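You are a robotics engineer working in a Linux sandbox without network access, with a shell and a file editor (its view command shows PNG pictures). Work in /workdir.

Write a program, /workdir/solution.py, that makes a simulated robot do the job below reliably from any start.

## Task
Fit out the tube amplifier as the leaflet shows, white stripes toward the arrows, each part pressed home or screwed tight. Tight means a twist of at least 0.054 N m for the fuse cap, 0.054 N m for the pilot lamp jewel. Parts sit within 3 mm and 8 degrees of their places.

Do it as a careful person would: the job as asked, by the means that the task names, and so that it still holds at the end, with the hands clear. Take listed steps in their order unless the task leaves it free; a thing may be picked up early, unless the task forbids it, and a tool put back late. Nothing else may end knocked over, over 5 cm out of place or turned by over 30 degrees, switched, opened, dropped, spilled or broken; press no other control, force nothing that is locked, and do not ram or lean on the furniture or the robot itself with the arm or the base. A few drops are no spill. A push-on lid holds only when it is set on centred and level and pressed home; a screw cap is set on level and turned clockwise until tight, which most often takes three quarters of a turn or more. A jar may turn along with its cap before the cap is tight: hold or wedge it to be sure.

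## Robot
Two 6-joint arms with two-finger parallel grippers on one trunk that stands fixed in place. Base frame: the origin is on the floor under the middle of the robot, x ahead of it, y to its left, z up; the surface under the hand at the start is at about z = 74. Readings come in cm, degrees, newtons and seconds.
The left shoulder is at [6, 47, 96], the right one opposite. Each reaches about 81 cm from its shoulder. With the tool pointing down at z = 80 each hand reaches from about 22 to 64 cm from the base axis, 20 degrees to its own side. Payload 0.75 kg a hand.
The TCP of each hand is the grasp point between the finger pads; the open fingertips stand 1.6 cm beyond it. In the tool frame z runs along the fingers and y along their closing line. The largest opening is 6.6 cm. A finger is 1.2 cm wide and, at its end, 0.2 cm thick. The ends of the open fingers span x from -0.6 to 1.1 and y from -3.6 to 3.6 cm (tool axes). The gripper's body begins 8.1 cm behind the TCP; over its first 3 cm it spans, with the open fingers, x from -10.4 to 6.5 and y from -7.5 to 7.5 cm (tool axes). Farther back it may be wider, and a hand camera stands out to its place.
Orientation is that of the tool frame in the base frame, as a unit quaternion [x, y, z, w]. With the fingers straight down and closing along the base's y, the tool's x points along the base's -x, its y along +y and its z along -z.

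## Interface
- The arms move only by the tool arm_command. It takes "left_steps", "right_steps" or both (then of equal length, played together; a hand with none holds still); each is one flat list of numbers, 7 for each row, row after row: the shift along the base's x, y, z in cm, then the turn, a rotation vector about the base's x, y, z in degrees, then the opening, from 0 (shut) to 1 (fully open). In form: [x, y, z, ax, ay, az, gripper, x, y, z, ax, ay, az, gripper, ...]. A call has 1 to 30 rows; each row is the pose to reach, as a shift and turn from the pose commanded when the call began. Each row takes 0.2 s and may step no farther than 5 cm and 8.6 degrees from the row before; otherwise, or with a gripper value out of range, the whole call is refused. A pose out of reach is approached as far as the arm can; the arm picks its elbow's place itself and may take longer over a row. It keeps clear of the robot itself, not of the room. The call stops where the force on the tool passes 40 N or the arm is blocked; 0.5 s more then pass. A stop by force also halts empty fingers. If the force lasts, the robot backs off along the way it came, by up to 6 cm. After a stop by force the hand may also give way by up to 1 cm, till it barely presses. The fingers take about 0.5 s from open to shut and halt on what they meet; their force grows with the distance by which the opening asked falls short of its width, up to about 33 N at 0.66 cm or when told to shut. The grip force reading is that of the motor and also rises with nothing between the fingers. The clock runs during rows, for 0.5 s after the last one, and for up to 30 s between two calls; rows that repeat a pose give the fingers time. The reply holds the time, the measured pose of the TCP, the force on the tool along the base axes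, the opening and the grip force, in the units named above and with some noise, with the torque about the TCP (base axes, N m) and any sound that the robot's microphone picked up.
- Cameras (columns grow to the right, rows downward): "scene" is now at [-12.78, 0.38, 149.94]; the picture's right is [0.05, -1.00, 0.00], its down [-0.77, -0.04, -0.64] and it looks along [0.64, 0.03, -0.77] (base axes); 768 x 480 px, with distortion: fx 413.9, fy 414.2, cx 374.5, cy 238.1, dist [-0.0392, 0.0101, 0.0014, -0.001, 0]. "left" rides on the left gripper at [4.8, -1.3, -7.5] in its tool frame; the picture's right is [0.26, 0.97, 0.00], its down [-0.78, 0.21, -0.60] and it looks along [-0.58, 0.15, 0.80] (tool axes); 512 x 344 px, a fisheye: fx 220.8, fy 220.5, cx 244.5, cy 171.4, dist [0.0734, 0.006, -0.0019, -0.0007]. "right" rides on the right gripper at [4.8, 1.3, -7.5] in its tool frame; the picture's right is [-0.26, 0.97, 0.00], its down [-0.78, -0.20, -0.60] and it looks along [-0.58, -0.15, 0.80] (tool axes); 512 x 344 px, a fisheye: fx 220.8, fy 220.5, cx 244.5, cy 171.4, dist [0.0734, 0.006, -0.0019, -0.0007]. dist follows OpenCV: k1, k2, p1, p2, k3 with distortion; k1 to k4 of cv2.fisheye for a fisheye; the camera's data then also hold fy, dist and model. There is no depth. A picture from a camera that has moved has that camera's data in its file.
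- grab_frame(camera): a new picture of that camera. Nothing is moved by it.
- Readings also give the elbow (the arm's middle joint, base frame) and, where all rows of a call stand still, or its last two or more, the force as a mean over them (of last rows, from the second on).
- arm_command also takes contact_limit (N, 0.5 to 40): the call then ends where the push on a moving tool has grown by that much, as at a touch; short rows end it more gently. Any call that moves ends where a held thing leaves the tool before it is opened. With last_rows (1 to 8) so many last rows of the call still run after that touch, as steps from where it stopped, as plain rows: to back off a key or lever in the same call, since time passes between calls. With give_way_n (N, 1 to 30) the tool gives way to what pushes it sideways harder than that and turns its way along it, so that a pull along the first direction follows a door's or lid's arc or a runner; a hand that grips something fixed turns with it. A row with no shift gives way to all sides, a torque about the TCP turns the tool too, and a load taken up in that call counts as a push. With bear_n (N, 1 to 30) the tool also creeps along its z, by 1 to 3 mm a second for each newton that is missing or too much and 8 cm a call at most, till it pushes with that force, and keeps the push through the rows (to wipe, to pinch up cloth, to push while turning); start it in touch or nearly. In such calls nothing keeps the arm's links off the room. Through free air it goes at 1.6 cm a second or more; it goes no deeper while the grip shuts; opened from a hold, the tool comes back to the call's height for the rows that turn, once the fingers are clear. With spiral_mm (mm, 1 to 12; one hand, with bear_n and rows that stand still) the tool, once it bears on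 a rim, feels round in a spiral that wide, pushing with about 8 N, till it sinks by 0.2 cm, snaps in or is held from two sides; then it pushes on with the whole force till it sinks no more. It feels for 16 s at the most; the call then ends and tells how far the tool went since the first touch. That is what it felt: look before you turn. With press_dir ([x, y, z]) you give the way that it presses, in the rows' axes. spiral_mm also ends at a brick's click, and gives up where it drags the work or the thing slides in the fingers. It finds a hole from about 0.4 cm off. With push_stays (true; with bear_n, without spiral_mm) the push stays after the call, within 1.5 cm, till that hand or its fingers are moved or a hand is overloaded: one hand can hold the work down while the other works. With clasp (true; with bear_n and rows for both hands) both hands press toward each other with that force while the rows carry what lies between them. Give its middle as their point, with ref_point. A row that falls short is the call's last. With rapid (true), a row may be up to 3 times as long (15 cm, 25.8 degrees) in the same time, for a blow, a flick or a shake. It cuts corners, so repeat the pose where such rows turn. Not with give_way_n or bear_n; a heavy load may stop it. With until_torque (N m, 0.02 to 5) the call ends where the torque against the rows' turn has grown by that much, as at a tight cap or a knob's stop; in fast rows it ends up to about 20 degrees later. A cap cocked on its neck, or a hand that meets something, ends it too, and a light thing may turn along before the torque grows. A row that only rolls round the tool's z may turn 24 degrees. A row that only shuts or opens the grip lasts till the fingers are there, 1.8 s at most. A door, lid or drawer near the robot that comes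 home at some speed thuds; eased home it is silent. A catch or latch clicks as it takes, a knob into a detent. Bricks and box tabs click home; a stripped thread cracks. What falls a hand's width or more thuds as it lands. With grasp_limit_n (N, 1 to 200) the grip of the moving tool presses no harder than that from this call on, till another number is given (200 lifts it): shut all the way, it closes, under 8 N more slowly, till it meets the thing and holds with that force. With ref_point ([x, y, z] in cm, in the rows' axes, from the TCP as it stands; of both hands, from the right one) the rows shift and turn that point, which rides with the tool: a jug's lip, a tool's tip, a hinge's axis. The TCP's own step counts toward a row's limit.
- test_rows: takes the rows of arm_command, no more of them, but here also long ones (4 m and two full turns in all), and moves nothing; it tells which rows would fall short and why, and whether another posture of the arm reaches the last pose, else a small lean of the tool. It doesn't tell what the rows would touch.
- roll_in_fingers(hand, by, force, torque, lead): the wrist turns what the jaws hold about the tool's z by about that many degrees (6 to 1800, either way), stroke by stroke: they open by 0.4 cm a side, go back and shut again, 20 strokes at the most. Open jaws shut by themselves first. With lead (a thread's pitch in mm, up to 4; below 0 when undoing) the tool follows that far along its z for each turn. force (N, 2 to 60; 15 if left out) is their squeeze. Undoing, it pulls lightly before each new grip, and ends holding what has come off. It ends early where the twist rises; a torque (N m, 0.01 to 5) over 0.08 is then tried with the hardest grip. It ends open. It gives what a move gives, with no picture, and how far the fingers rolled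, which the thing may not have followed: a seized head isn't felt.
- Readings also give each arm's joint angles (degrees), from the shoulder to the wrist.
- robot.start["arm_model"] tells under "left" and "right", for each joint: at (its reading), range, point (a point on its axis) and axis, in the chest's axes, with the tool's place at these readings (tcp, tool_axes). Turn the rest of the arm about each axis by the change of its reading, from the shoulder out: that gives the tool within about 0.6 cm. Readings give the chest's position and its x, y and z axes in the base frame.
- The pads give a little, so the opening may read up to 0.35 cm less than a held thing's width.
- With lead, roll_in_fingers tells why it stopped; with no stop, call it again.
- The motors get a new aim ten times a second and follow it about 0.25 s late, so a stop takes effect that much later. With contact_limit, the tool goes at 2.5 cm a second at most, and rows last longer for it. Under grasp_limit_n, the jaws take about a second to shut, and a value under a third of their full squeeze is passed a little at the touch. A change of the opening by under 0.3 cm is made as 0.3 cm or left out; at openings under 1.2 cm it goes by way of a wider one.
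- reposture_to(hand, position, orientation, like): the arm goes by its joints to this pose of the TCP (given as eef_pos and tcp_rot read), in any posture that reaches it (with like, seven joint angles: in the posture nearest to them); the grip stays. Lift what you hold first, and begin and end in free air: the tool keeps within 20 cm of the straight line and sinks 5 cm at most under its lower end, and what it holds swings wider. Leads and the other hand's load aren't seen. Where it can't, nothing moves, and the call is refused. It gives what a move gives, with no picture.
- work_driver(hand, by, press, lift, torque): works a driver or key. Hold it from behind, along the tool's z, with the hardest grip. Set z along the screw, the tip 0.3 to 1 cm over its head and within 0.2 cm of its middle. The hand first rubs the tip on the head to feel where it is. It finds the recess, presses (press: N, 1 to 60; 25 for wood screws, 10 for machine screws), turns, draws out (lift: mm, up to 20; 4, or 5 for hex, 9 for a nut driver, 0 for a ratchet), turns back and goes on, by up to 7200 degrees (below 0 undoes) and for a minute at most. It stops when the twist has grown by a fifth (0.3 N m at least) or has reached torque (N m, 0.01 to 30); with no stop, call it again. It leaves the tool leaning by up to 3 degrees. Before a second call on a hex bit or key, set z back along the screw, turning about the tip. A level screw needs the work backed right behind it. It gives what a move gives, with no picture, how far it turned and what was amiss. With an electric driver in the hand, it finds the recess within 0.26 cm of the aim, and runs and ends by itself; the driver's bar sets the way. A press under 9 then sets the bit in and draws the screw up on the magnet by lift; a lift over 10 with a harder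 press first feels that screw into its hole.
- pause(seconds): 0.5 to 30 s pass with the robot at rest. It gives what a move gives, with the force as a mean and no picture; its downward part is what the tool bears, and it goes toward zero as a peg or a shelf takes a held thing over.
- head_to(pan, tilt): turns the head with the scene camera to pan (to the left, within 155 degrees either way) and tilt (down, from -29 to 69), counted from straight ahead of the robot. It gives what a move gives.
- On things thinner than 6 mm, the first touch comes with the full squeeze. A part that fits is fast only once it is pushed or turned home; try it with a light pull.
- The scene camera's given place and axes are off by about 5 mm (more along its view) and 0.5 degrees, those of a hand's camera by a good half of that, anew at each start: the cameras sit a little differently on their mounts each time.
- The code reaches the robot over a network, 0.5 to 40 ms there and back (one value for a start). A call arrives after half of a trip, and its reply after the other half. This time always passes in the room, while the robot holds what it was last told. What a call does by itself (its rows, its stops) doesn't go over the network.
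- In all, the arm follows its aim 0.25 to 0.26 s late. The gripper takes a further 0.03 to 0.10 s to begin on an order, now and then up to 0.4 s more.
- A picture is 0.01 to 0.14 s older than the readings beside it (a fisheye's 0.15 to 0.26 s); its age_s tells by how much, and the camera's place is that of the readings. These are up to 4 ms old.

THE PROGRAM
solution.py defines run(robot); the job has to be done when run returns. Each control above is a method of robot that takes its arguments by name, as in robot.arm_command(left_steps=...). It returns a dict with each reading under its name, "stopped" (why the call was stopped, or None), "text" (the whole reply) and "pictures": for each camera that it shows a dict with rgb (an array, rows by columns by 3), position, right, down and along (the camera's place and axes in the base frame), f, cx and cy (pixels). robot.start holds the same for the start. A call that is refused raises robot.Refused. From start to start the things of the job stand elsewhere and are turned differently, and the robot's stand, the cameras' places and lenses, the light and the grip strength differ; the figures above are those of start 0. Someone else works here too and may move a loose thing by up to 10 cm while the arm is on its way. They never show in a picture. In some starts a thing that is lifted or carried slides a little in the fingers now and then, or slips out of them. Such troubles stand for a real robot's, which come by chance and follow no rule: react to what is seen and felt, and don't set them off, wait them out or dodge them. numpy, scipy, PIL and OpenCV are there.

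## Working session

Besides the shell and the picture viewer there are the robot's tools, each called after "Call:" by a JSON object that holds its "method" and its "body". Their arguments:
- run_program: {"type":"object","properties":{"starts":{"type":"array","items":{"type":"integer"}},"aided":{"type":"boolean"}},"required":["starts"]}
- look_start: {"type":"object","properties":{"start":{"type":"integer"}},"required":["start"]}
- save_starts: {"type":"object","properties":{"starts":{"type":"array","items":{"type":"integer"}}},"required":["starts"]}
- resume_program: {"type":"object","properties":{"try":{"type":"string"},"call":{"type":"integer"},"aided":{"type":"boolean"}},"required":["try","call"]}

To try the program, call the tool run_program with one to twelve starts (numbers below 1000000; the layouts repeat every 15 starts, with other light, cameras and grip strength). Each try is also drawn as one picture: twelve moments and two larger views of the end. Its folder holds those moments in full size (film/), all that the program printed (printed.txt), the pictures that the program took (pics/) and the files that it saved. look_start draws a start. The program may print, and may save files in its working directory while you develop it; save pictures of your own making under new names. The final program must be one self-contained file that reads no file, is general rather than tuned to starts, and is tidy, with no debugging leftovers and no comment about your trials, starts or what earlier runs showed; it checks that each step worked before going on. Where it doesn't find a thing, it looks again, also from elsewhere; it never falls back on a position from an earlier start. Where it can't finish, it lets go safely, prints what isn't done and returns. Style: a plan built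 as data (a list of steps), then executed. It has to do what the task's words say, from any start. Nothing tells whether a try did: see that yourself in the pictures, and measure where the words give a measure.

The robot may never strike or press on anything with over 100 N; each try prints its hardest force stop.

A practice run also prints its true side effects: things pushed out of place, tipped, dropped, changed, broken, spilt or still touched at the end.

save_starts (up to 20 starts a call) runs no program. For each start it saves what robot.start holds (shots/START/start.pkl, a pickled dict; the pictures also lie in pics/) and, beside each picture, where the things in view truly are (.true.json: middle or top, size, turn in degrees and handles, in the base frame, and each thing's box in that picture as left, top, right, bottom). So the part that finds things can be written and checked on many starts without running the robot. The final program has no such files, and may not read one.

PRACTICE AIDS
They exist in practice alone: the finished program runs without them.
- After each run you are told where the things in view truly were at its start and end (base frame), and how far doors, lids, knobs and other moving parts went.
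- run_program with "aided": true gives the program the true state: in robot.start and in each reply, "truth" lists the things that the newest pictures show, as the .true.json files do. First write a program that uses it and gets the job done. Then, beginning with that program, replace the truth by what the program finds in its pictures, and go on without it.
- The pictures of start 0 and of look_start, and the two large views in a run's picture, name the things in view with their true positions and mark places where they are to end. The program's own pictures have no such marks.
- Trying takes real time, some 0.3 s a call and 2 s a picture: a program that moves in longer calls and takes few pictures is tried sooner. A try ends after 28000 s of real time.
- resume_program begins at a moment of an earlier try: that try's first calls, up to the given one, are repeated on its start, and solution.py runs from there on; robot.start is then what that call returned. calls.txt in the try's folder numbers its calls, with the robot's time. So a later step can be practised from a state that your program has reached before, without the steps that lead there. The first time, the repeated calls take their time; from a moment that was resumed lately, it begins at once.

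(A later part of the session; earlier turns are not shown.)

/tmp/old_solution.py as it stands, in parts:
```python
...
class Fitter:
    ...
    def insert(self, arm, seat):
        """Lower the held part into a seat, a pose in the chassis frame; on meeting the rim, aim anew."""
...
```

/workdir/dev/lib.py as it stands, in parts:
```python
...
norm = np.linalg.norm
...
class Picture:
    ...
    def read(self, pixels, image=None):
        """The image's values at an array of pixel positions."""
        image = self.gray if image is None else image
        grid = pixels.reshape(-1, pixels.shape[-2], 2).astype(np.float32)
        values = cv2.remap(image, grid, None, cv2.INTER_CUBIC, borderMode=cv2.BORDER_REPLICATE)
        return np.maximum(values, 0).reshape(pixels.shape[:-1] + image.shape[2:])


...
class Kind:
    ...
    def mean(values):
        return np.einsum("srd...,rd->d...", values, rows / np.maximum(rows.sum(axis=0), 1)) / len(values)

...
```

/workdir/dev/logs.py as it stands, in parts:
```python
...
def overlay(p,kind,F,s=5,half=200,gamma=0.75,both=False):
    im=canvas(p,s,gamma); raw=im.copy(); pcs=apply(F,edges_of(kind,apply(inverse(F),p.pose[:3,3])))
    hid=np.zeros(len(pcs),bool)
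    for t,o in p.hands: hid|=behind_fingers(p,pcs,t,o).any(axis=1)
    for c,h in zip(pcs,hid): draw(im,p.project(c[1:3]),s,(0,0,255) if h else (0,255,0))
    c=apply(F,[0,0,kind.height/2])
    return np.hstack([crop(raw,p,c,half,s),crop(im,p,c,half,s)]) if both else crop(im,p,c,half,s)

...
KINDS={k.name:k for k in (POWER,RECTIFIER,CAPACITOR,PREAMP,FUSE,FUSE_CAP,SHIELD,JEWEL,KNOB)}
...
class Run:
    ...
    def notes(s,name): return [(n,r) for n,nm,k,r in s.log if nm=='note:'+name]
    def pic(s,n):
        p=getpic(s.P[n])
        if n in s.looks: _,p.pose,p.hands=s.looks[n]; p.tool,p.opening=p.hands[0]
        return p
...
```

View /workdir/v/a.png

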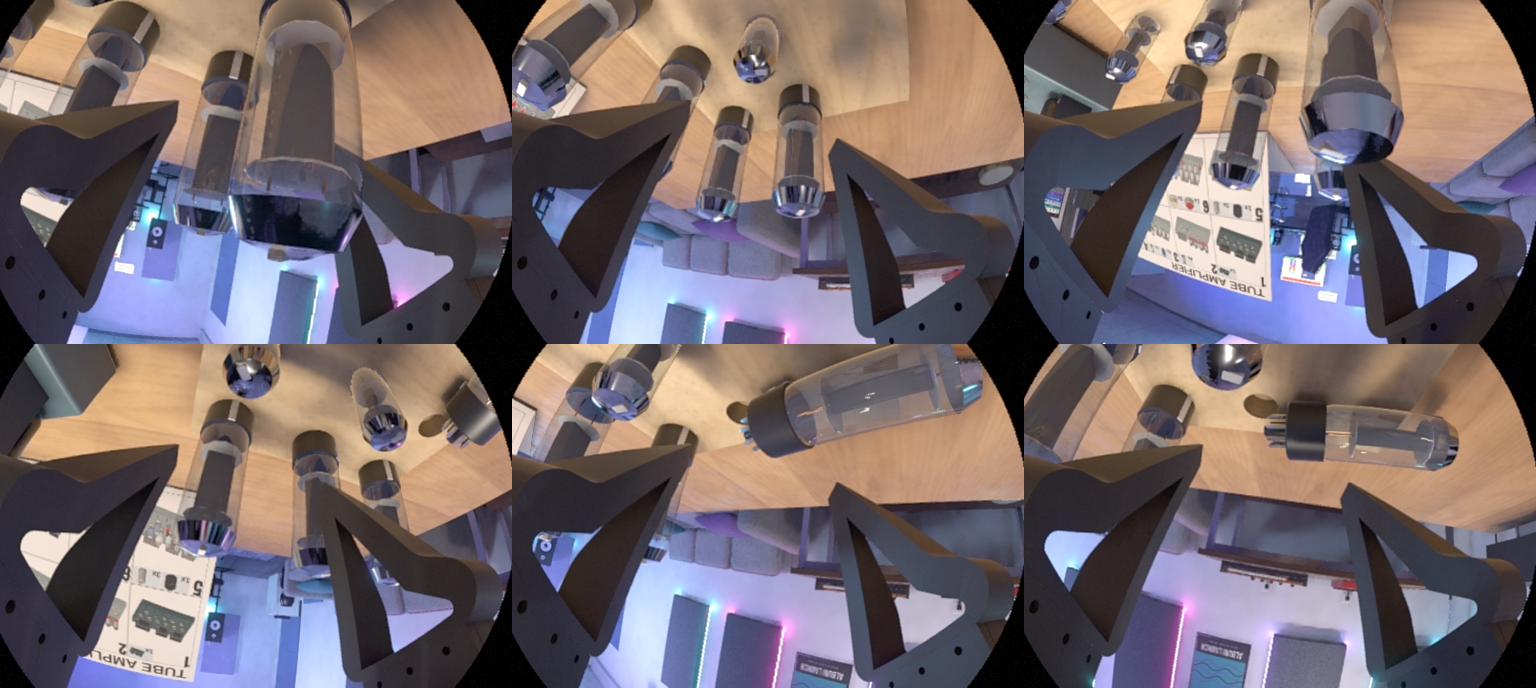

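```bash
cd /workdir && for s in 69; do grep -v "locate 1 False 0.00" runs/027_start$s/printed.txt | awk -F'[][]' '$2>=216 && $2<=400' | cut -c1-215 | grep -v "  stripe" | grep -v locate | head -60; done; grep -h -A14 "===== fuse (" runs/027_start62/printed.txt | cut -c1-215
```

```text
[216]  END fit 0.57 [-0.   -0.    0.14] tilt 0.4 marks 8 TRUE d [-0.03 -0.29  0.  ] yaw 0 tilt 0
[216] ===== capacitor (14.5, 1.0)
[222] choose right [ 60.92 -42.5   74.8 ] cost 0.0 h 7.4 lean 18 head 0 turn 35 sure 13.8 views 1 
[228]  lower h 0.01 off [-0.1  -0.01] rot [ 0.2  0.4 -0.2] F [-3.0, -0.2, 3.5]
[229]  took opening 3.38 of 3.42 pad off [ 0.06 -0.02  0.02]
[232]  view None fits 0.66 0.66 moved [0.04 0.02 0.2 ] marks 18 [-0.03 -0.01 -0.03] at [14.66  1.1   4.89] yaw 0.1 tilt [ 0.5 -0.6] TRUE d [ 0.02 -0.27 -0.19] yaw -1 tilt 0
[235]  view None fits 0.64 0.68 moved [0.07 0.05 0.06] marks 19 [-0.02  0.01 -0.01] at [14.45  1.05  2.19] yaw 0.0 tilt [-0.5  0.4] TRUE d [ 0.03 -0.24 -0.09] yaw -1 tilt 0
[247]  lower h 0.79 off [0.16 0.1 ] rot [ 0.6 -1.6 -0. ] F [6.3, 4.1, 2.0]
[249]  view 0.98 fits 0.57 0.66 moved [-0.09 -0.09  0.21] marks 22 [-0.02  0.02 -0.02] at [14.55  1.    1.15] yaw -0.0 tilt [ 0.4 -1.2] TRUE d [-0.07 -0.29 -0.25] yaw -1 tilt 1
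[261]  lower h 1.37 off [0.24 0.09] rot [-0.1  0.3 -0.2] F [5.4, 3.3, 9.3]
[263]  view 1.56 fits 0.62 0.67 moved [-0.32 -0.22  0.3 ] marks 19 [-0.01  0.   -0.01] at [14.52  0.98  1.55] yaw -0.1 tilt [-0.9  1.5] TRUE d [-0.15 -0.08 -0.45] yaw -1 tilt 3
[273]  lower h 0.71 off [0.39 0.23] rot [ 0.2 -0.1 -0.1] F [-13.6, -7.4, 8.0]
[275]  view 0.9 fits 0.55 0.68 moved [-0.77 -0.49  0.26] marks 18 [-0.02 -0.01 -0.01] at [14.53  0.95  0.88] yaw -0.1 tilt [-2.4  3.8] TRUE d [-0.27  0.05 -0.38] yaw -2 tilt 5
[281]  lower h 1.60 off [0.21 0.13] rot [ 0.2 -0.3 -0.2] F [-5.6, -2.6, 9.4]
[283]  view 1.79 fits 0.66 0.65 moved [-0.89 -0.54  0.16] marks 17 [-0.01  0.03  0.01] at [14.39  1.27  1.78] yaw -0.0 tilt [-0.2  0.7] TRUE d [-0.03 -0.16 -0.28] yaw -3 tilt 1
[292]  lower h 1.34 off [0.08 0.07] rot [ 0.5 -1.4  0.1] F [15.6, 9.7, 0.8]
[294]  view 1.55 fits 0.64 0.65 moved [-1.01 -0.65  0.11] marks 17 [-0.03 -0.03 -0.01] at [14.48  0.86  1.55] yaw 0.0 tilt [-0.2 -0.6] TRUE d [-0.08 -0.25 -0.15] yaw -3 tilt 1
[306]  lower h 0.75 off [0.36 0.21] rot [0.1 0.3 0.5] F [-6.8, -4.0, 10.1]
[308]  view 0.94 fits 0.48 0.65 moved [-1.39 -0.95  0.07] marks 16 [-0.03  0.   -0.  ] at [14.5   0.97  0.91] yaw 0.6 tilt [-3.2  3.8] TRUE d [-0.23  0.03 -0.31] yaw -2 tilt 5
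[322]  lower h 1.27 off [0.01 0.09] rot [ 1.5 -3.1  0.3] F [6.2, 3.6, -0.6]
[324]  view 1.46 fits 0.61 0.62 moved [-1.34 -0.92 -0.16] marks 15 [-0.03  0.01  0.01] at [14.52  1.04  1.46] yaw 0.2 tilt [ 1.8 -3.4] TRUE d [ 0.08 -0.52 -0.26] yaw -3 tilt 4
[327] put back
[329]  view None fits 0.79 0.79 moved [-1.65 -0.02 -0.28] marks None [0. 0. 0.] at [39.46  6.43 -1.35] yaw -38.8 tilt [-0.2  0.4] TRUE d [ 0.02 -0.46 -0.15] yaw -40 tilt 1
[331]  view None fits 0.72 0.74 moved [-1.65 -0.01 -0.27] marks None [0. 0. 0.] at [39.62  6.52 -2.38] yaw -39.9 tilt [-0.1  0.2] TRUE d [ 0.05 -0.44 -0.12] yaw -40 tilt 0
[339]  lower h 0.15 off [ 0.05 -0.16] rot [-0.2  0.3  0.2] F [-0.2, 0.2, 6.7]
[346] survey 19 [57.26 -2.57] [('shield', [32.2, 21.9]), ('shield', [31.3, 14.6]), ('shield', [38.4, 25.5]), ('knob', [38.1, -15.6]), ('knob', [37.8, -23.8]), ('knob', [33.4, -30.3]), ('fuse c', [43.5, -29.7]), ('je
[346] ===== capacitor (14.5, 1.0)
[346] choose right [ 58.56 -29.7   74.8 ] cost 0.1 h 7.4 lean 18 head 84 turn -45 sure 9.1 views 2 
[353]  lower h -0.01 off [-0.09 -0.01] rot [-0.2  0.5  0.3] F [-4.0, -1.9, 4.0]
[354]  took opening 3.38 of 3.42 pad off [-0.1  -0.01 -0.02]
[357]  view None fits 0.66 0.64 moved [ 0.02 -0.12 -0.01] marks 20 [-0.01  0.02 -0.05] at [14.72  1.2   4.56] yaw -0.0 tilt [-0.9 -0.2] TRUE d [-0.05 -0.28 -0.06] yaw -1 tilt 1
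[359]  view None fits 0.62 0.69 moved [ 0.01 -0.15  0.09] marks 25 [-0.04 -0.   -0.04] at [14.64  1.06  2.41] yaw 0.0 tilt [-0.2 -0.3] TRUE d [ 0.04 -0.23 -0.11] yaw -1 tilt 1
[368]  lower h 0.96 off [0.35 0.17] rot [ 0.7 -0.4 -0.1] F [2.3, 2.6, 9.2]
[370]  view 1.12 fits 0.55 0.72 moved [-0.32 -0.34  0.21] marks 25 [-0.02  0.02 -0.  ] at [14.54  0.98  1.26] yaw 0.1 tilt [-0.4  1.6] TRUE d [-0.07 -0.07 -0.26] yaw -1 tilt 2
[380]  lower h 1.11 off [ 0.05 -0.  ] rot [ 0.6 -1.7 -0.3] F [15.7, 8.1, 3.7]
[382]  view 1.31 fits 0.69 0.69 moved [-0.44 -0.4   0.19] marks 24 [-0.03 -0.   -0.01] at [14.53  0.99  1.32] yaw -0.1 tilt [ 0.4 -1. ] TRUE d [-0.04 -0.28 -0.22] yaw -1 tilt 0
[393]  lower h 0.74 off [0.35 0.21] rot [-0.1  0.4  0.1] F [-12.0, -5.6, 6.5]
[395]  view 0.93 fits 0.57 0.68 moved [-0.77 -0.64  0.21] marks 21 [ 0.03  0.01 -0.03] at [14.54  0.97  0.96] yaw 0.3 tilt [-2.1  3. ] TRUE d [-0.17  0.03 -0.36] yaw -1 tilt 4
[275] ===== fuse (5.8, -4.4)
[275] choose right [ 61.47 -22.01  74.4 ] cost 1.4 h 2.9 lean 36 head -30 turn 60  
[277]  locate 1 True 0.75 [ 61.54 -21.85] TRUE d [ 0.17 -0.19  0.  ] yaw -15 tilt 0
[279]  locate 1 True 0.61 [ 61.56 -21.87] TRUE d [ 0.15 -0.2   0.  ] yaw -15 tilt 0
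[279]  locate 2 True 0.67 [ 61.55 -21.85] TRUE d [ 0.17 -0.19  0.  ] yaw -15 tilt 0
[281]  lower h 0.05 off [0. 0.] rot [-0.1 -0.1  0. ] F [-15.4, -10.2, 5.3]
[282]  took opening 0.49 of 0.58 pad off [0.07 0.08 0.05]
[285]  view None fits 0.35 0.49 moved [-0.42 -0.19  0.31] marks 10 [-0.02  0.01 -0.03] at [ 6.   -4.75  4.94] yaw 144.7 tilt [-1.6  3.6] TRUE d [-0.22  0.42 -0.34] yaw 45 tilt 0
[288]  view None fits 0.37 0.44 moved [-0.39 -0.31  0.26] marks 15 [0. 0. 0.] at [ 5.93 -4.41  3.13] yaw 144.8 tilt [-0.  -0.1] TRUE d [-0.23  0.29 -0.23] yaw 45 tilt 4
[295]  lower h 1.79 off [0.14 0.12] rot [ 0.7 -0.9  0.2] F [-8.4, -13.0, 7.6]
[297]  view 2.39 fits 0.26 0.40 moved [-1.   -0.47  0.6 ] marks 16 [0.02 0.01 0.01] at [ 5.86 -4.86  2.4 ] yaw 145.0 tilt [-1.8  4.8] TRUE d [-0.33  0.96 -0.6 ] yaw 43 tilt 6
[308]  lower h 0.03 off [0.12 0.01] rot [ 0.  -0.2 -0.1] F [1.1, 0.7, 5.9]
[311]  END fit 0.16 [0.01 0.04 0.04] tilt 1.9 marks 12 TRUE d [-0.34  2.82 -0.1 ] yaw 18 tilt 90
[311] ===== preamp tube (0.0, -4.4)
[316]  locate 1 True 0.66 [57.48 44.58] TRUE d [-0.02  0.08  0.  ] yaw -46 tilt 0
```

```bash
cd /workdir && for s in 60 61 62 63 64 65 69 70; do echo $s; python3 - $s <<'E'
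import sys,re
t=open(f'/workdir/runs/027_start{sys.argv[1]}/printed.txt').read()
for name in('fuse cap','jewel'):
    b=t.split('===== '+name)[1].split('=====')[0]
    print(' ',name,' '.join(x for x in re.findall(r'twist (-?[\d.]+)',b)).replace('0.',''), re.findall(r'END.*',b))
E
done
```

```text
60
  fuse cap -004 049 011 013 008 -044 -009 -053 006 001 032 -011 -022 001 020 013 014 026 041 023 -020 -026 034 047 059 054 033 079 016 046 108 026 067 056 022 038 140 ['END fit 0.42 [ 0. -0. -0.] tilt 0.2 marks 27 ']
  jewel 003 -011 -032 -031 -074 -013 025 072 077 ['END fit 0.77 [-0.01  0.02  0.1 ] tilt 0.5 marks None ']
61
  fuse cap 042 059 -002 035 041 -031 047 033 -013 053 074 031 -007 000 -012 077 067 015 070 061 097 102 096 107 112 108 ['END fit 0.54 [-0.01 -0.   -0.02] tilt 0.5 marks 23 ']
  jewel -021 -041 -034 -021 -032 047 052 081 112 ['END fit 0.75 [-0.01  0.02  0.09] tilt 0.6 marks None ']
62
  fuse cap 023 099 037 098 -048 052 -012 076 008 007 014 017 060 -052 050 063 043 -004 026 024 037 -062 -046 -006 068 099 016 074 031 041 107 111 129 216 077 065 102 148 080 107 126 094 170 092 153 100 ['END fit 0.50 [ 0.01  0.01 -0.01] tilt 0.3 marks 19 ']
  jewel -065 -079 002 -051 -025 007 -003 058 043 ['END fit 0.85 [-0.01  0.01  0.11] tilt 0.2 marks None ']
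63
  fuse cap 045 017 045 027 053 027 008 063 -020 076 101 109 107 059 139 104 095 ['END fit 0.57 [-0.01  0.   -0.01] tilt 0.2 marks 29 ']
  jewel -030 -047 -055 -060 071 050 040 042 -002 ['END fit 0.86 [-0.    0.03  0.04] tilt 0.5 marks None ']
64
  fuse cap 051 065 051 032 038 036 063 037 085 069 140 093 194 056 071 189 005 210 ['END fit 0.51 [ 0.02  0.01 -0.04] tilt 0.6 marks 25 ']
  jewel -078 -038 -012 -042 -044 130 059 062 148 ['END fit 0.81 [0.01 0.03 0.1 ] tilt 0.5 marks None ']
65
  fuse cap 076 034 051 029 039 052 -001 039 014 001 153 156 176 163 171 192 173 ['END fit 0.52 [-0.01  0.03  0.05] tilt 0.3 marks 30 ']
  jewel -078 -016 -013 060 -031 136 080 159 028 ['END fit 0.79 [-0.02  0.01  0.11] tilt 0.4 marks None ']
69
  fuse cap 047 019 010 020 045 033 023 -048 040 012 049 018 -018 013 018 079 001 120 140 165 119 125 148 083 119 122 ['END fit 0.57 [-0.03 -0.    0.04] tilt 0.4 marks 28 ']
  jewel -049 033 027 -032 -045 001 110 059 089 ['END fit 0.69 [-0.01  0.03  0.04] tilt 0.7 marks None ']
70
  fuse cap 027 -022 -032 036 -033 -030 004 -026 005 002 -024 049 -059 047 105 101 121 092 069 088 145 094 087 ['END fit 0.53 [ 0.    0.02 -0.  ] tilt 0.7 marks 28 ']
  jewel -060 -049 -039 -031 -014 -035 112 027 066 010 ['END fit 0.87 [-0.02 -0.01  0.1 ] tilt 0.4 marks None ']
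```

```bash
cd /workdir && cat dev/t22.py; cat > dev/t31.py <<'E'
from logs import *
import re
for run in sys.argv[1:]:
  for d in sorted(glob.glob(f'/workdir/runs/{run}_start*')):
    R=Run(os.path.basename(d)); t=open(d+'/printed.txt').read()
    for name,tn in(('fuse cap','fuse cap'),('jewel','jewel')):
        if '===== '+name not in t: continue
        b=t.split('===== '+name)[-1].split('=====')[0]
        ns=[int(n) for n in re.findall(r'\[(\d+)\]   stroke',b)]
        out=[]
        for n in ns:
            tr=[x for x in R.replies[n].get('truth',[]) if tn in x['name']]
            out.append((tr[0]['yaw'],tr[0]['foot_top_z'][0],tr[0]['tilt']) if tr else (np.nan,)*3)
        o=np.array(out,float); dy=-((np.diff(o[:,0])+270)%360-270)
        print(R.name,name,'turns %.2f'%(np.nansum(dy)/360),' '.join('%.0f'%v for v in dy),'| z',o[0,1],o[-1,1],'tilt',o[-1,2])
E
cd dev; python3 t31.py 027
```

```text
from logs import *
import base64
exec(open('/workdir/dev/trace.py').read().split('F=None')[0])
R=Run(sys.argv[1]); side=sys.argv[2]; n0,n1=int(sys.argv[3]),int(sys.argv[4])
F=thaw([r for n,r in R.notes('snap') if n<=n1][-1][1]); a=F.arms[side=='right']; C=F.bench.chassis
views=R.notes('view'); held=None
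for n,nm,kw,r in R.log:
    if nm=='note:view': held=inverse(a.tool)@r[1]; C=r[3]
    if nm=='arm_command' and side+'_steps' in kw:
        a.take(r); st=np.array(kw[side+'_steps']).reshape(-1,7)
        if n0<=n<=n1:
            L=inverse(C)@a.tool@(held if held is not None else np.eye(4))
            print(n,len(st),st[-1],'foot',L[:3,3],'tilt',np.degrees(L[:2,2]).round(1),'F',a.force.round(0),'q',np.degrees(a.joints).round(1),r['stopped'] or '')
027_start60 fuse cap turns 0.00 nan nan nan nan nan nan nan nan nan nan nan nan nan nan nan nan nan nan nan nan nan nan nan nan nan nan nan nan nan nan nan nan nan nan nan nan | z nan nan tilt nan
027_start60 jewel turns 0.00 nan nan nan nan nan nan nan nan | z nan nan tilt nan
027_start61 fuse cap turns 0.00 nan nan nan nan nan nan nan nan nan nan nan nan nan nan nan nan nan nan nan nan nan nan nan nan nan | z nan nan tilt nan
027_start61 jewel turns 0.00 nan nan nan nan nan nan nan nan | z nan nan tilt nan
027_start62 fuse cap turns 0.00 nan nan nan nan nan nan nan nan nan nan nan nan nan nan nan nan nan nan nan nan nan nan nan nan nan nan nan nan nan nan nan nan nan nan nan nan nan nan nan nan nan nan nan nan nan | z nan nan tilt nan
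027_start62 jewel turns 0.00 nan nan nan nan nan nan nan nan | z nan nan tilt nan
027_start63 fuse cap turns 0.00 nan nan nan nan nan nan nan nan nan nan nan nan nan nan nan nan | z nan nan tilt nan
027_start63 jewel turns 0.00 nan nan nan nan nan nan nan nan | z nan nan tilt nan
027_start64 fuse cap turns 0.00 nan nan nan nan nan nan nan nan nan nan nan nan nan nan nan nan nan | z nan nan tilt nan
027_start64 jewel turns 0.00 nan nan nan nan nan nan nan nan | z nan nan tilt nan
027_start65 fuse cap turns 0.00 nan nan nan nan nan nan nan nan nan nan nan nan nan nan nan nan | z nan nan tilt nan
027_start65 jewel turns 0.00 nan nan nan nan nan nan nan nan | z nan nan tilt nan
027_start69 fuse cap turns 0.00 nan nan nan nan nan nan nan nan nan nan nan nan nan nan nan nan nan nan nan nan nan nan nan nan nan | z nan nan tilt nan
027_start69 jewel turns 0.00 nan nan nan nan nan nan nan nan | z nan nan tilt nan
027_start70 fuse cap turns 0.00 nan nan nan nan nan nan nan nan nan nan nan nan nan nan nan nan nan nan nan nan nan nan | z nan nan tilt nan
027_start70 jewel turns 0.00 nan nan nan nan nan nan nan nan nan | z nan nan tilt nan
```

```bash
cd /workdir && cat > dev/t32.py <<'E'
from logs import *
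R=Run(sys.argv[1]); ims=[]
for n,(kn,W,T,C,f1,f2) in R.notes('view'):
    if int(sys.argv[2])<=n<=int(sys.argv[3]):
        p=R.pic(n); k=KINDS[kn]
        ims.append(np.hstack([overlay(p,k,f1[0],6,170,both=True),overlay(p,k,f2[0],6,170)]))
cv2.imwrite('/workdir/v/a.png',np.vstack(ims))
E
cd dev; python3 t32.py 027_start62 280 300
```

```text
(no output)
```

View /workdir/v/a.png

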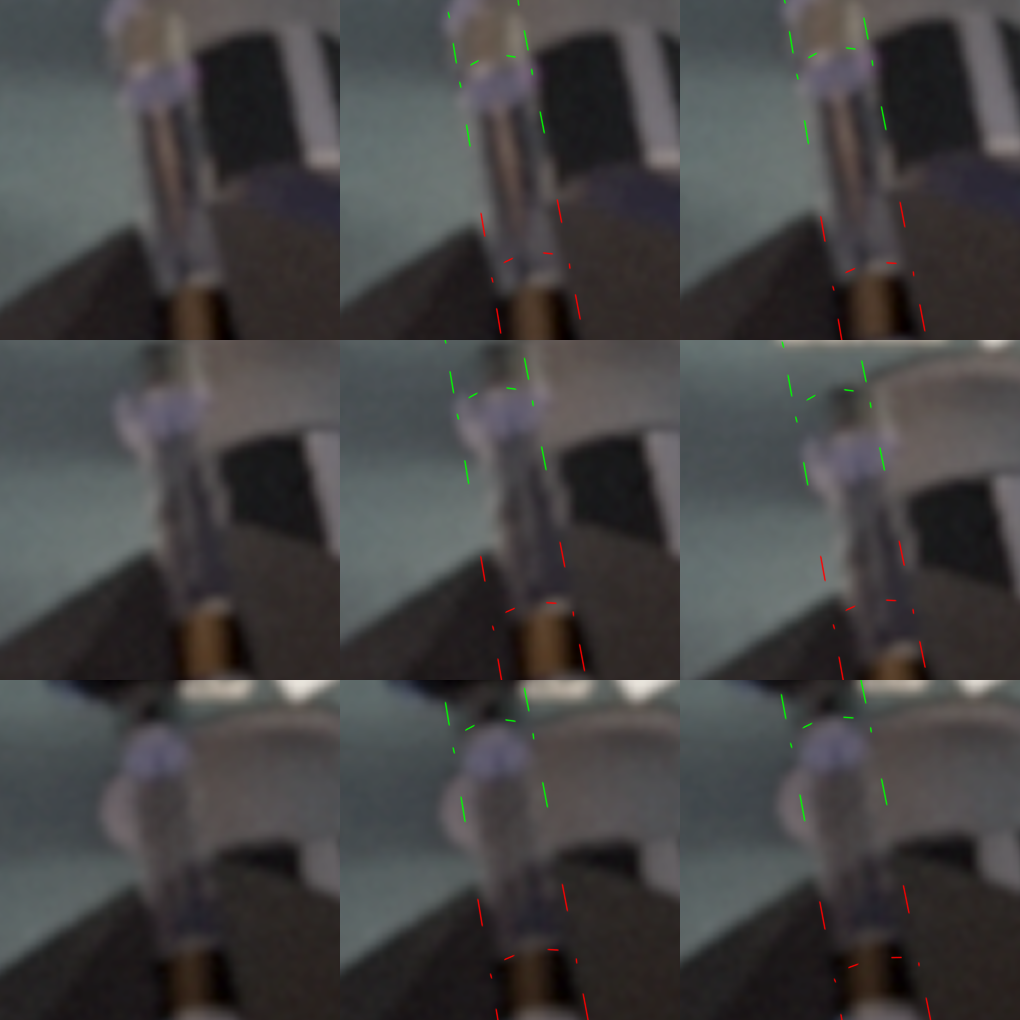

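```bash
cd /workdir && cat > dev/t33.py <<'E'
from logs import *
import re,collections
def vec(s): return np.array([float(x) for x in s.split()])
rows=collections.defaultdict(list)
for run in sys.argv[1:]:
  for d in sorted(glob.glob(f'/workdir/runs/{run}_start*')):
    t=open(d+'/printed.txt').read()
    ends=np.array([vec(x) for x in re.findall(r'END.*TRUE d \[(.*?)\]',t)]); bias=np.median(ends,0); bias[2]=0
    for b in t.split('===== ')[1:]:
        name=b.split(' (')[0]
        for i,m in enumerate(re.finditer(r'\[(\d+)\]  view (\S+) fits (\S+) (\S+) moved \[(.*?)\].*TRUE d \[(.*?)\] yaw (\S+) tilt (\S+)',b)):
            if m[2]!='None' or i>1: break
            mv=vec(m[5]); mv=np.array([-mv[1],mv[0],mv[2]]); e=vec(m[6])-bias
            rows[name].append((os.path.basename(d),int(m[1]),i,float(m[3]),float(m[4]),e+mv,e,m[8]))
for name,r in rows.items():
    pr=np.array([x[5] for x in r]); po=np.array([x[6] for x in r])
    print(name,len(r),'prior mean',pr.mean(0),'sd',pr.std(0),'| post mean',po.mean(0),'sd',po.std(0), 'slid',sum(x[4]>x[3]+0.08 for x in r))
    for x in r:
        if norm(x[5][:2])>0.25 or norm(x[6][:2])>0.22 or x[4]>x[3]+0.08: print('     ',*x)
E
cd dev; python3 t33.py 027
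```

```text
power tube 62 prior mean [ 0.01  0.03 -0.06] sd [0.07 0.08 0.08] | post mean [ 0.01  0.03 -0.13] sd [0.06 0.07 0.08] slid 0
      027_start60 126 1 0.44 0.44 [-0.05  0.31  0.03] [-0.09  0.12 -0.12] 1
rectifier 16 prior mean [ 0.01  0.02 -0.11] sd [0.09 0.09 0.09] | post mean [ 0.02 -0.01 -0.1 ] sd [0.06 0.1  0.06] slid 0
      027_start62 181 0 0.49 0.46 [ 0.18 -0.06 -0.28] [ 0.15 -0.2  -0.08] 1
capacitor 34 prior mean [ 0.    0.01 -0.04] sd [0.08 0.09 0.06] | post mean [ 0.02  0.01 -0.11] sd [0.06 0.09 0.07] slid 1
      027_start61 247 1 0.57 0.65 [-0.01  0.18 -0.12] [-0.03  0.22 -0.19] 0
      027_start63 325 1 0.72 0.71 [-0.25  0.08  0.1 ] [-0.04  0.01  0.01] 0
fuse 16 prior mean [-0.05  0.17 -0.05] sd [0.1  0.18 0.07] | post mean [-0.04  0.15 -0.12] sd [0.09 0.19 0.11] slid 7
      027_start60 304 0 0.3 0.66 [-0.27  0.56  0.04] [-0.14  0.27 -0.29] 1
      027_start60 306 1 0.52 0.71 [-0.27  0.62 -0.08] [-0.05  0.04 -0.22] 1
      027_start61 322 0 0.64 0.73 [ 0.03  0.12 -0.29] [ 0.11 -0.07 -0.13] 0
      027_start62 285 0 0.35 0.49 [-0.03  0.21 -0.03] [-0.22  0.63 -0.34] 0
      027_start62 288 1 0.37 0.44 [0.08 0.11 0.03] [-0.23  0.5  -0.23] 4
      027_start63 355 0 0.46 0.59 [-0.07  0.08 -0.11] [-0.02  0.07 -0.15] 0
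      027_start63 357 1 0.56 0.57 [-0.09  0.25 -0.03] [-0.07  0.23 -0.06] 7
      027_start64 301 1 0.55 0.69 [-0.02  0.1  -0.04] [ 0.01  0.13 -0.12] 0
      027_start65 333 0 0.56 0.71 [-0.01  0.12 -0.03] [ 0.    0.13 -0.12] 0
      027_start65 335 1 0.62 0.64 [-0.12  0.22 -0.04] [-0.03  0.24 -0.13] 6
preamp tube 48 prior mean [ 0.01  0.1  -0.03] sd [0.06 0.07 0.04] | post mean [-0.01  0.06 -0.04] sd [0.06 0.09 0.04] slid 0
      027_start62 399 1 0.49 0.49 [ 0.04  0.25 -0.02] [ 0.05  0.2  -0.03] 1
      027_start64 387 1 0.54 0.54 [ 0.09  0.14 -0.02] [ 0.1   0.2  -0.05] 1
      027_start69 542 1 0.42 0.46 [ 0.05  0.26 -0.09] [ 0.03  0.24 -0.07] 1
      027_start69 572 1 0.49 0.51 [ 0.    0.24 -0.1 ] [ 0.    0.26 -0.12] 1
shield 45 prior mean [ 0.05  0.1  -0.04] sd [0.06 0.06 0.04] | post mean [ 0.06  0.15 -0.04] sd [0.05 0.05 0.04] slid 0
      027_start62 748 0 0.75 0.76 [ 0.07  0.1  -0.05] [ 0.12  0.21 -0.09] 0
      027_start65 580 0 0.77 0.77 [ 0.08  0.16 -0.04] [ 0.09  0.24 -0.05] 0
      027_start69 799 1 0.75 0.76 [ 0.22  0.16 -0.13] [ 0.11  0.12 -0.05] 1
      027_start69 838 0 0.69 0.7 [ 0.15  0.23 -0.06] [0.11 0.27 0.01] 0
      027_start69 840 1 0.74 0.73 [ 0.18  0.22 -0.12] [ 0.15  0.22 -0.06] 0
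      027_start69 875 0 0.77 0.77 [ 0.02  0.24 -0.13] [ 0.02  0.31 -0.09] 1
      027_start69 877 1 0.79 0.79 [ 0.04  0.19 -0.12] [ 0.03  0.25 -0.08] 0
knob 36 prior mean [-0.    0.02 -0.02] sd [0.05 0.08 0.05] | post mean [-0.01  0.02 -0.01] sd [0.06 0.07 0.04] slid 0
```

```bash
cd /workdir && python3 - <<'E'
import sys; sys.path.insert(0,'dev')
from logs import *
R=Run('027_start62')
for n in (425,430,440,500,700,800,805,808):
    r=R.replies[n]; print(n,[(t['name'],t['centre'],t['yaw'],t['tilt']) for t in r.get('truth',[]) if 'fuse' in t['name'] or 'jewel' in t['name']], 'truth' in r)
E
tail -30 runs/027_start62/printed.txt | cut -c1-200; ls runs/027_start62 runs/027_start62/film
```

```text
425 [] True
430 [] True
440 [] True
500 [] True
700 [('glass fuse', [54.7, 4.0, 79.9], -66.0, 90)] True
800 [('glass fuse', [54.7, 4.0, 79.9], -66.0, 90)] True
805 [('glass fuse', [54.7, 4.0, 79.9], -66.0, 90)] True
808 [('glass fuse', [54.7, 4.0, 79.9], -66.0, 90)] True
[915]  pressed [ 2.51 -8.77  0.19] yaw -149.2 tilt [ 0.6 -0.3] ['snap']
[918]  END fit 0.76 [-0.01  0.01  0.01] tilt 0.4 marks 20 TRUE d [-0.03 -0.21  0.  ] yaw 114 tilt 0
[918] ===== knob (8.5, -8.8)
[918] choose right [ 34.65 -20.54  74.  ] cost 0.1 h 1.4 lean 24 head -96 turn 120  
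[920]  locate 1 True 0.77 [ 34.63 -20.5 ] 
[922]  locate 1 True 0.71 [ 34.61 -20.51] 
[922]  locate 2 True 0.71 [ 34.62 -20.51] 
[924]  lower h 0.10 off [-0.02 -0.09] rot [ 0.1  0.  -0.1] F [-2.3, -2.7, 4.8]
[925]  took opening 2.24 of 2.26 pad off [-0.01 -0.07  0.09]
[928]  view None fits 0.50 0.50 moved [ 0.01 -0.04 -0.  ] marks 25 [-0.02 -0.05 -0.01] at [ 8.69 -8.95  3.93] yaw -155.7 tilt [0.2 0.3] 
[930]  view None fits 0.59 0.59 moved [ 0.   -0.04  0.01] marks 24 [-0.02 -0.07  0.  ] at [ 8.56 -8.94  2.39] yaw -155.5 tilt [0.3 0.3] 
[939]  lower h 0.12 off [-0.03  0.03] rot [-0.3  0.3 -0.4] F [-10.6, -13.7, 5.4]
   [943] heard: snap
[944]  pressed [ 8.54 -8.94  0.18] yaw -156.4 tilt [0.6 0.2] ['snap']
[947]  END fit 0.77 [0.   0.01 0.  ] tilt 0.5 marks 21 
[947] ===== knob (14.5, -8.8)
[947] choose right [ 28.51 -15.38  74.  ] cost 0.0 h 1.4 lean 18 head -84 turn 126  
[949]  locate 1 True 0.73 [ 28.49 -15.36] TRUE d [-0.05 -0.34  0.  ] yaw 19 tilt 0
[951]  locate 1 True 0.70 [ 28.5 -15.4] TRUE d [-0.08 -0.35  0.  ] yaw 19 tilt 0
[951]  locate 2 True 0.68 [ 28.5  -15.38] TRUE d [-0.07 -0.34  0.  ] yaw 19 tilt 0
[953]  lower h -0.02 off [0.   0.01] rot [ 0.5 -0.3 -0.3] F [-4.7, -8.6, 5.1]
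[954]  took opening 2.15 of 2.26 pad off [ 0.03  0.04 -0.02]
[957]  view None fits 0.54 0.54 moved [ 0.01 -0.05  0.01] marks None [0. 0. 0.] at [14.69 -9.13  3.86] yaw -149.4 tilt [-0.1  0.4] TRUE d [-0.09 -0.24 -0.06] yaw 145 tilt 0
[959]  view None fits 0.58 0.58 moved [ 0.01 -0.05  0.01] marks None [0. 0. 0.] at [14.44 -8.69  2.68] yaw -149.2 tilt [-0.  -0.5] TRUE d [-0.09 -0.16 -0.08] yaw 145 tilt 0
[970]  lower h 0.14 off [ 0.   -0.03] rot [-0.5  0.3  0.2] F [-16.7, -17.3, 11.6]
   [973] heard: snap
[974]  pressed [14.54 -8.84  0.21] yaw -149.4 tilt [-0.1  0.1] ['snap']
[977]  END fit 0.75 [ 0.01 -0.03  0.02] tilt 0.3 marks None TRUE d [ 0.03 -0.27  0.  ] yaw 146 tilt 0
All parts are fitted.
real time 1691, cpu 51, calls 979
runs/027_start62:
calls.txt
film
film.png
log.pkl
pics
printed.txt
solution.py

runs/027_start62/film:
00_0s.png
01_43s.png
02_91s.png
03_156s.png
04_257s.png
05_403s.png
06_558s.png
07_730s.png
08_899s.png
09_1105s.png
10_1366s.png
11_1619s.png
```

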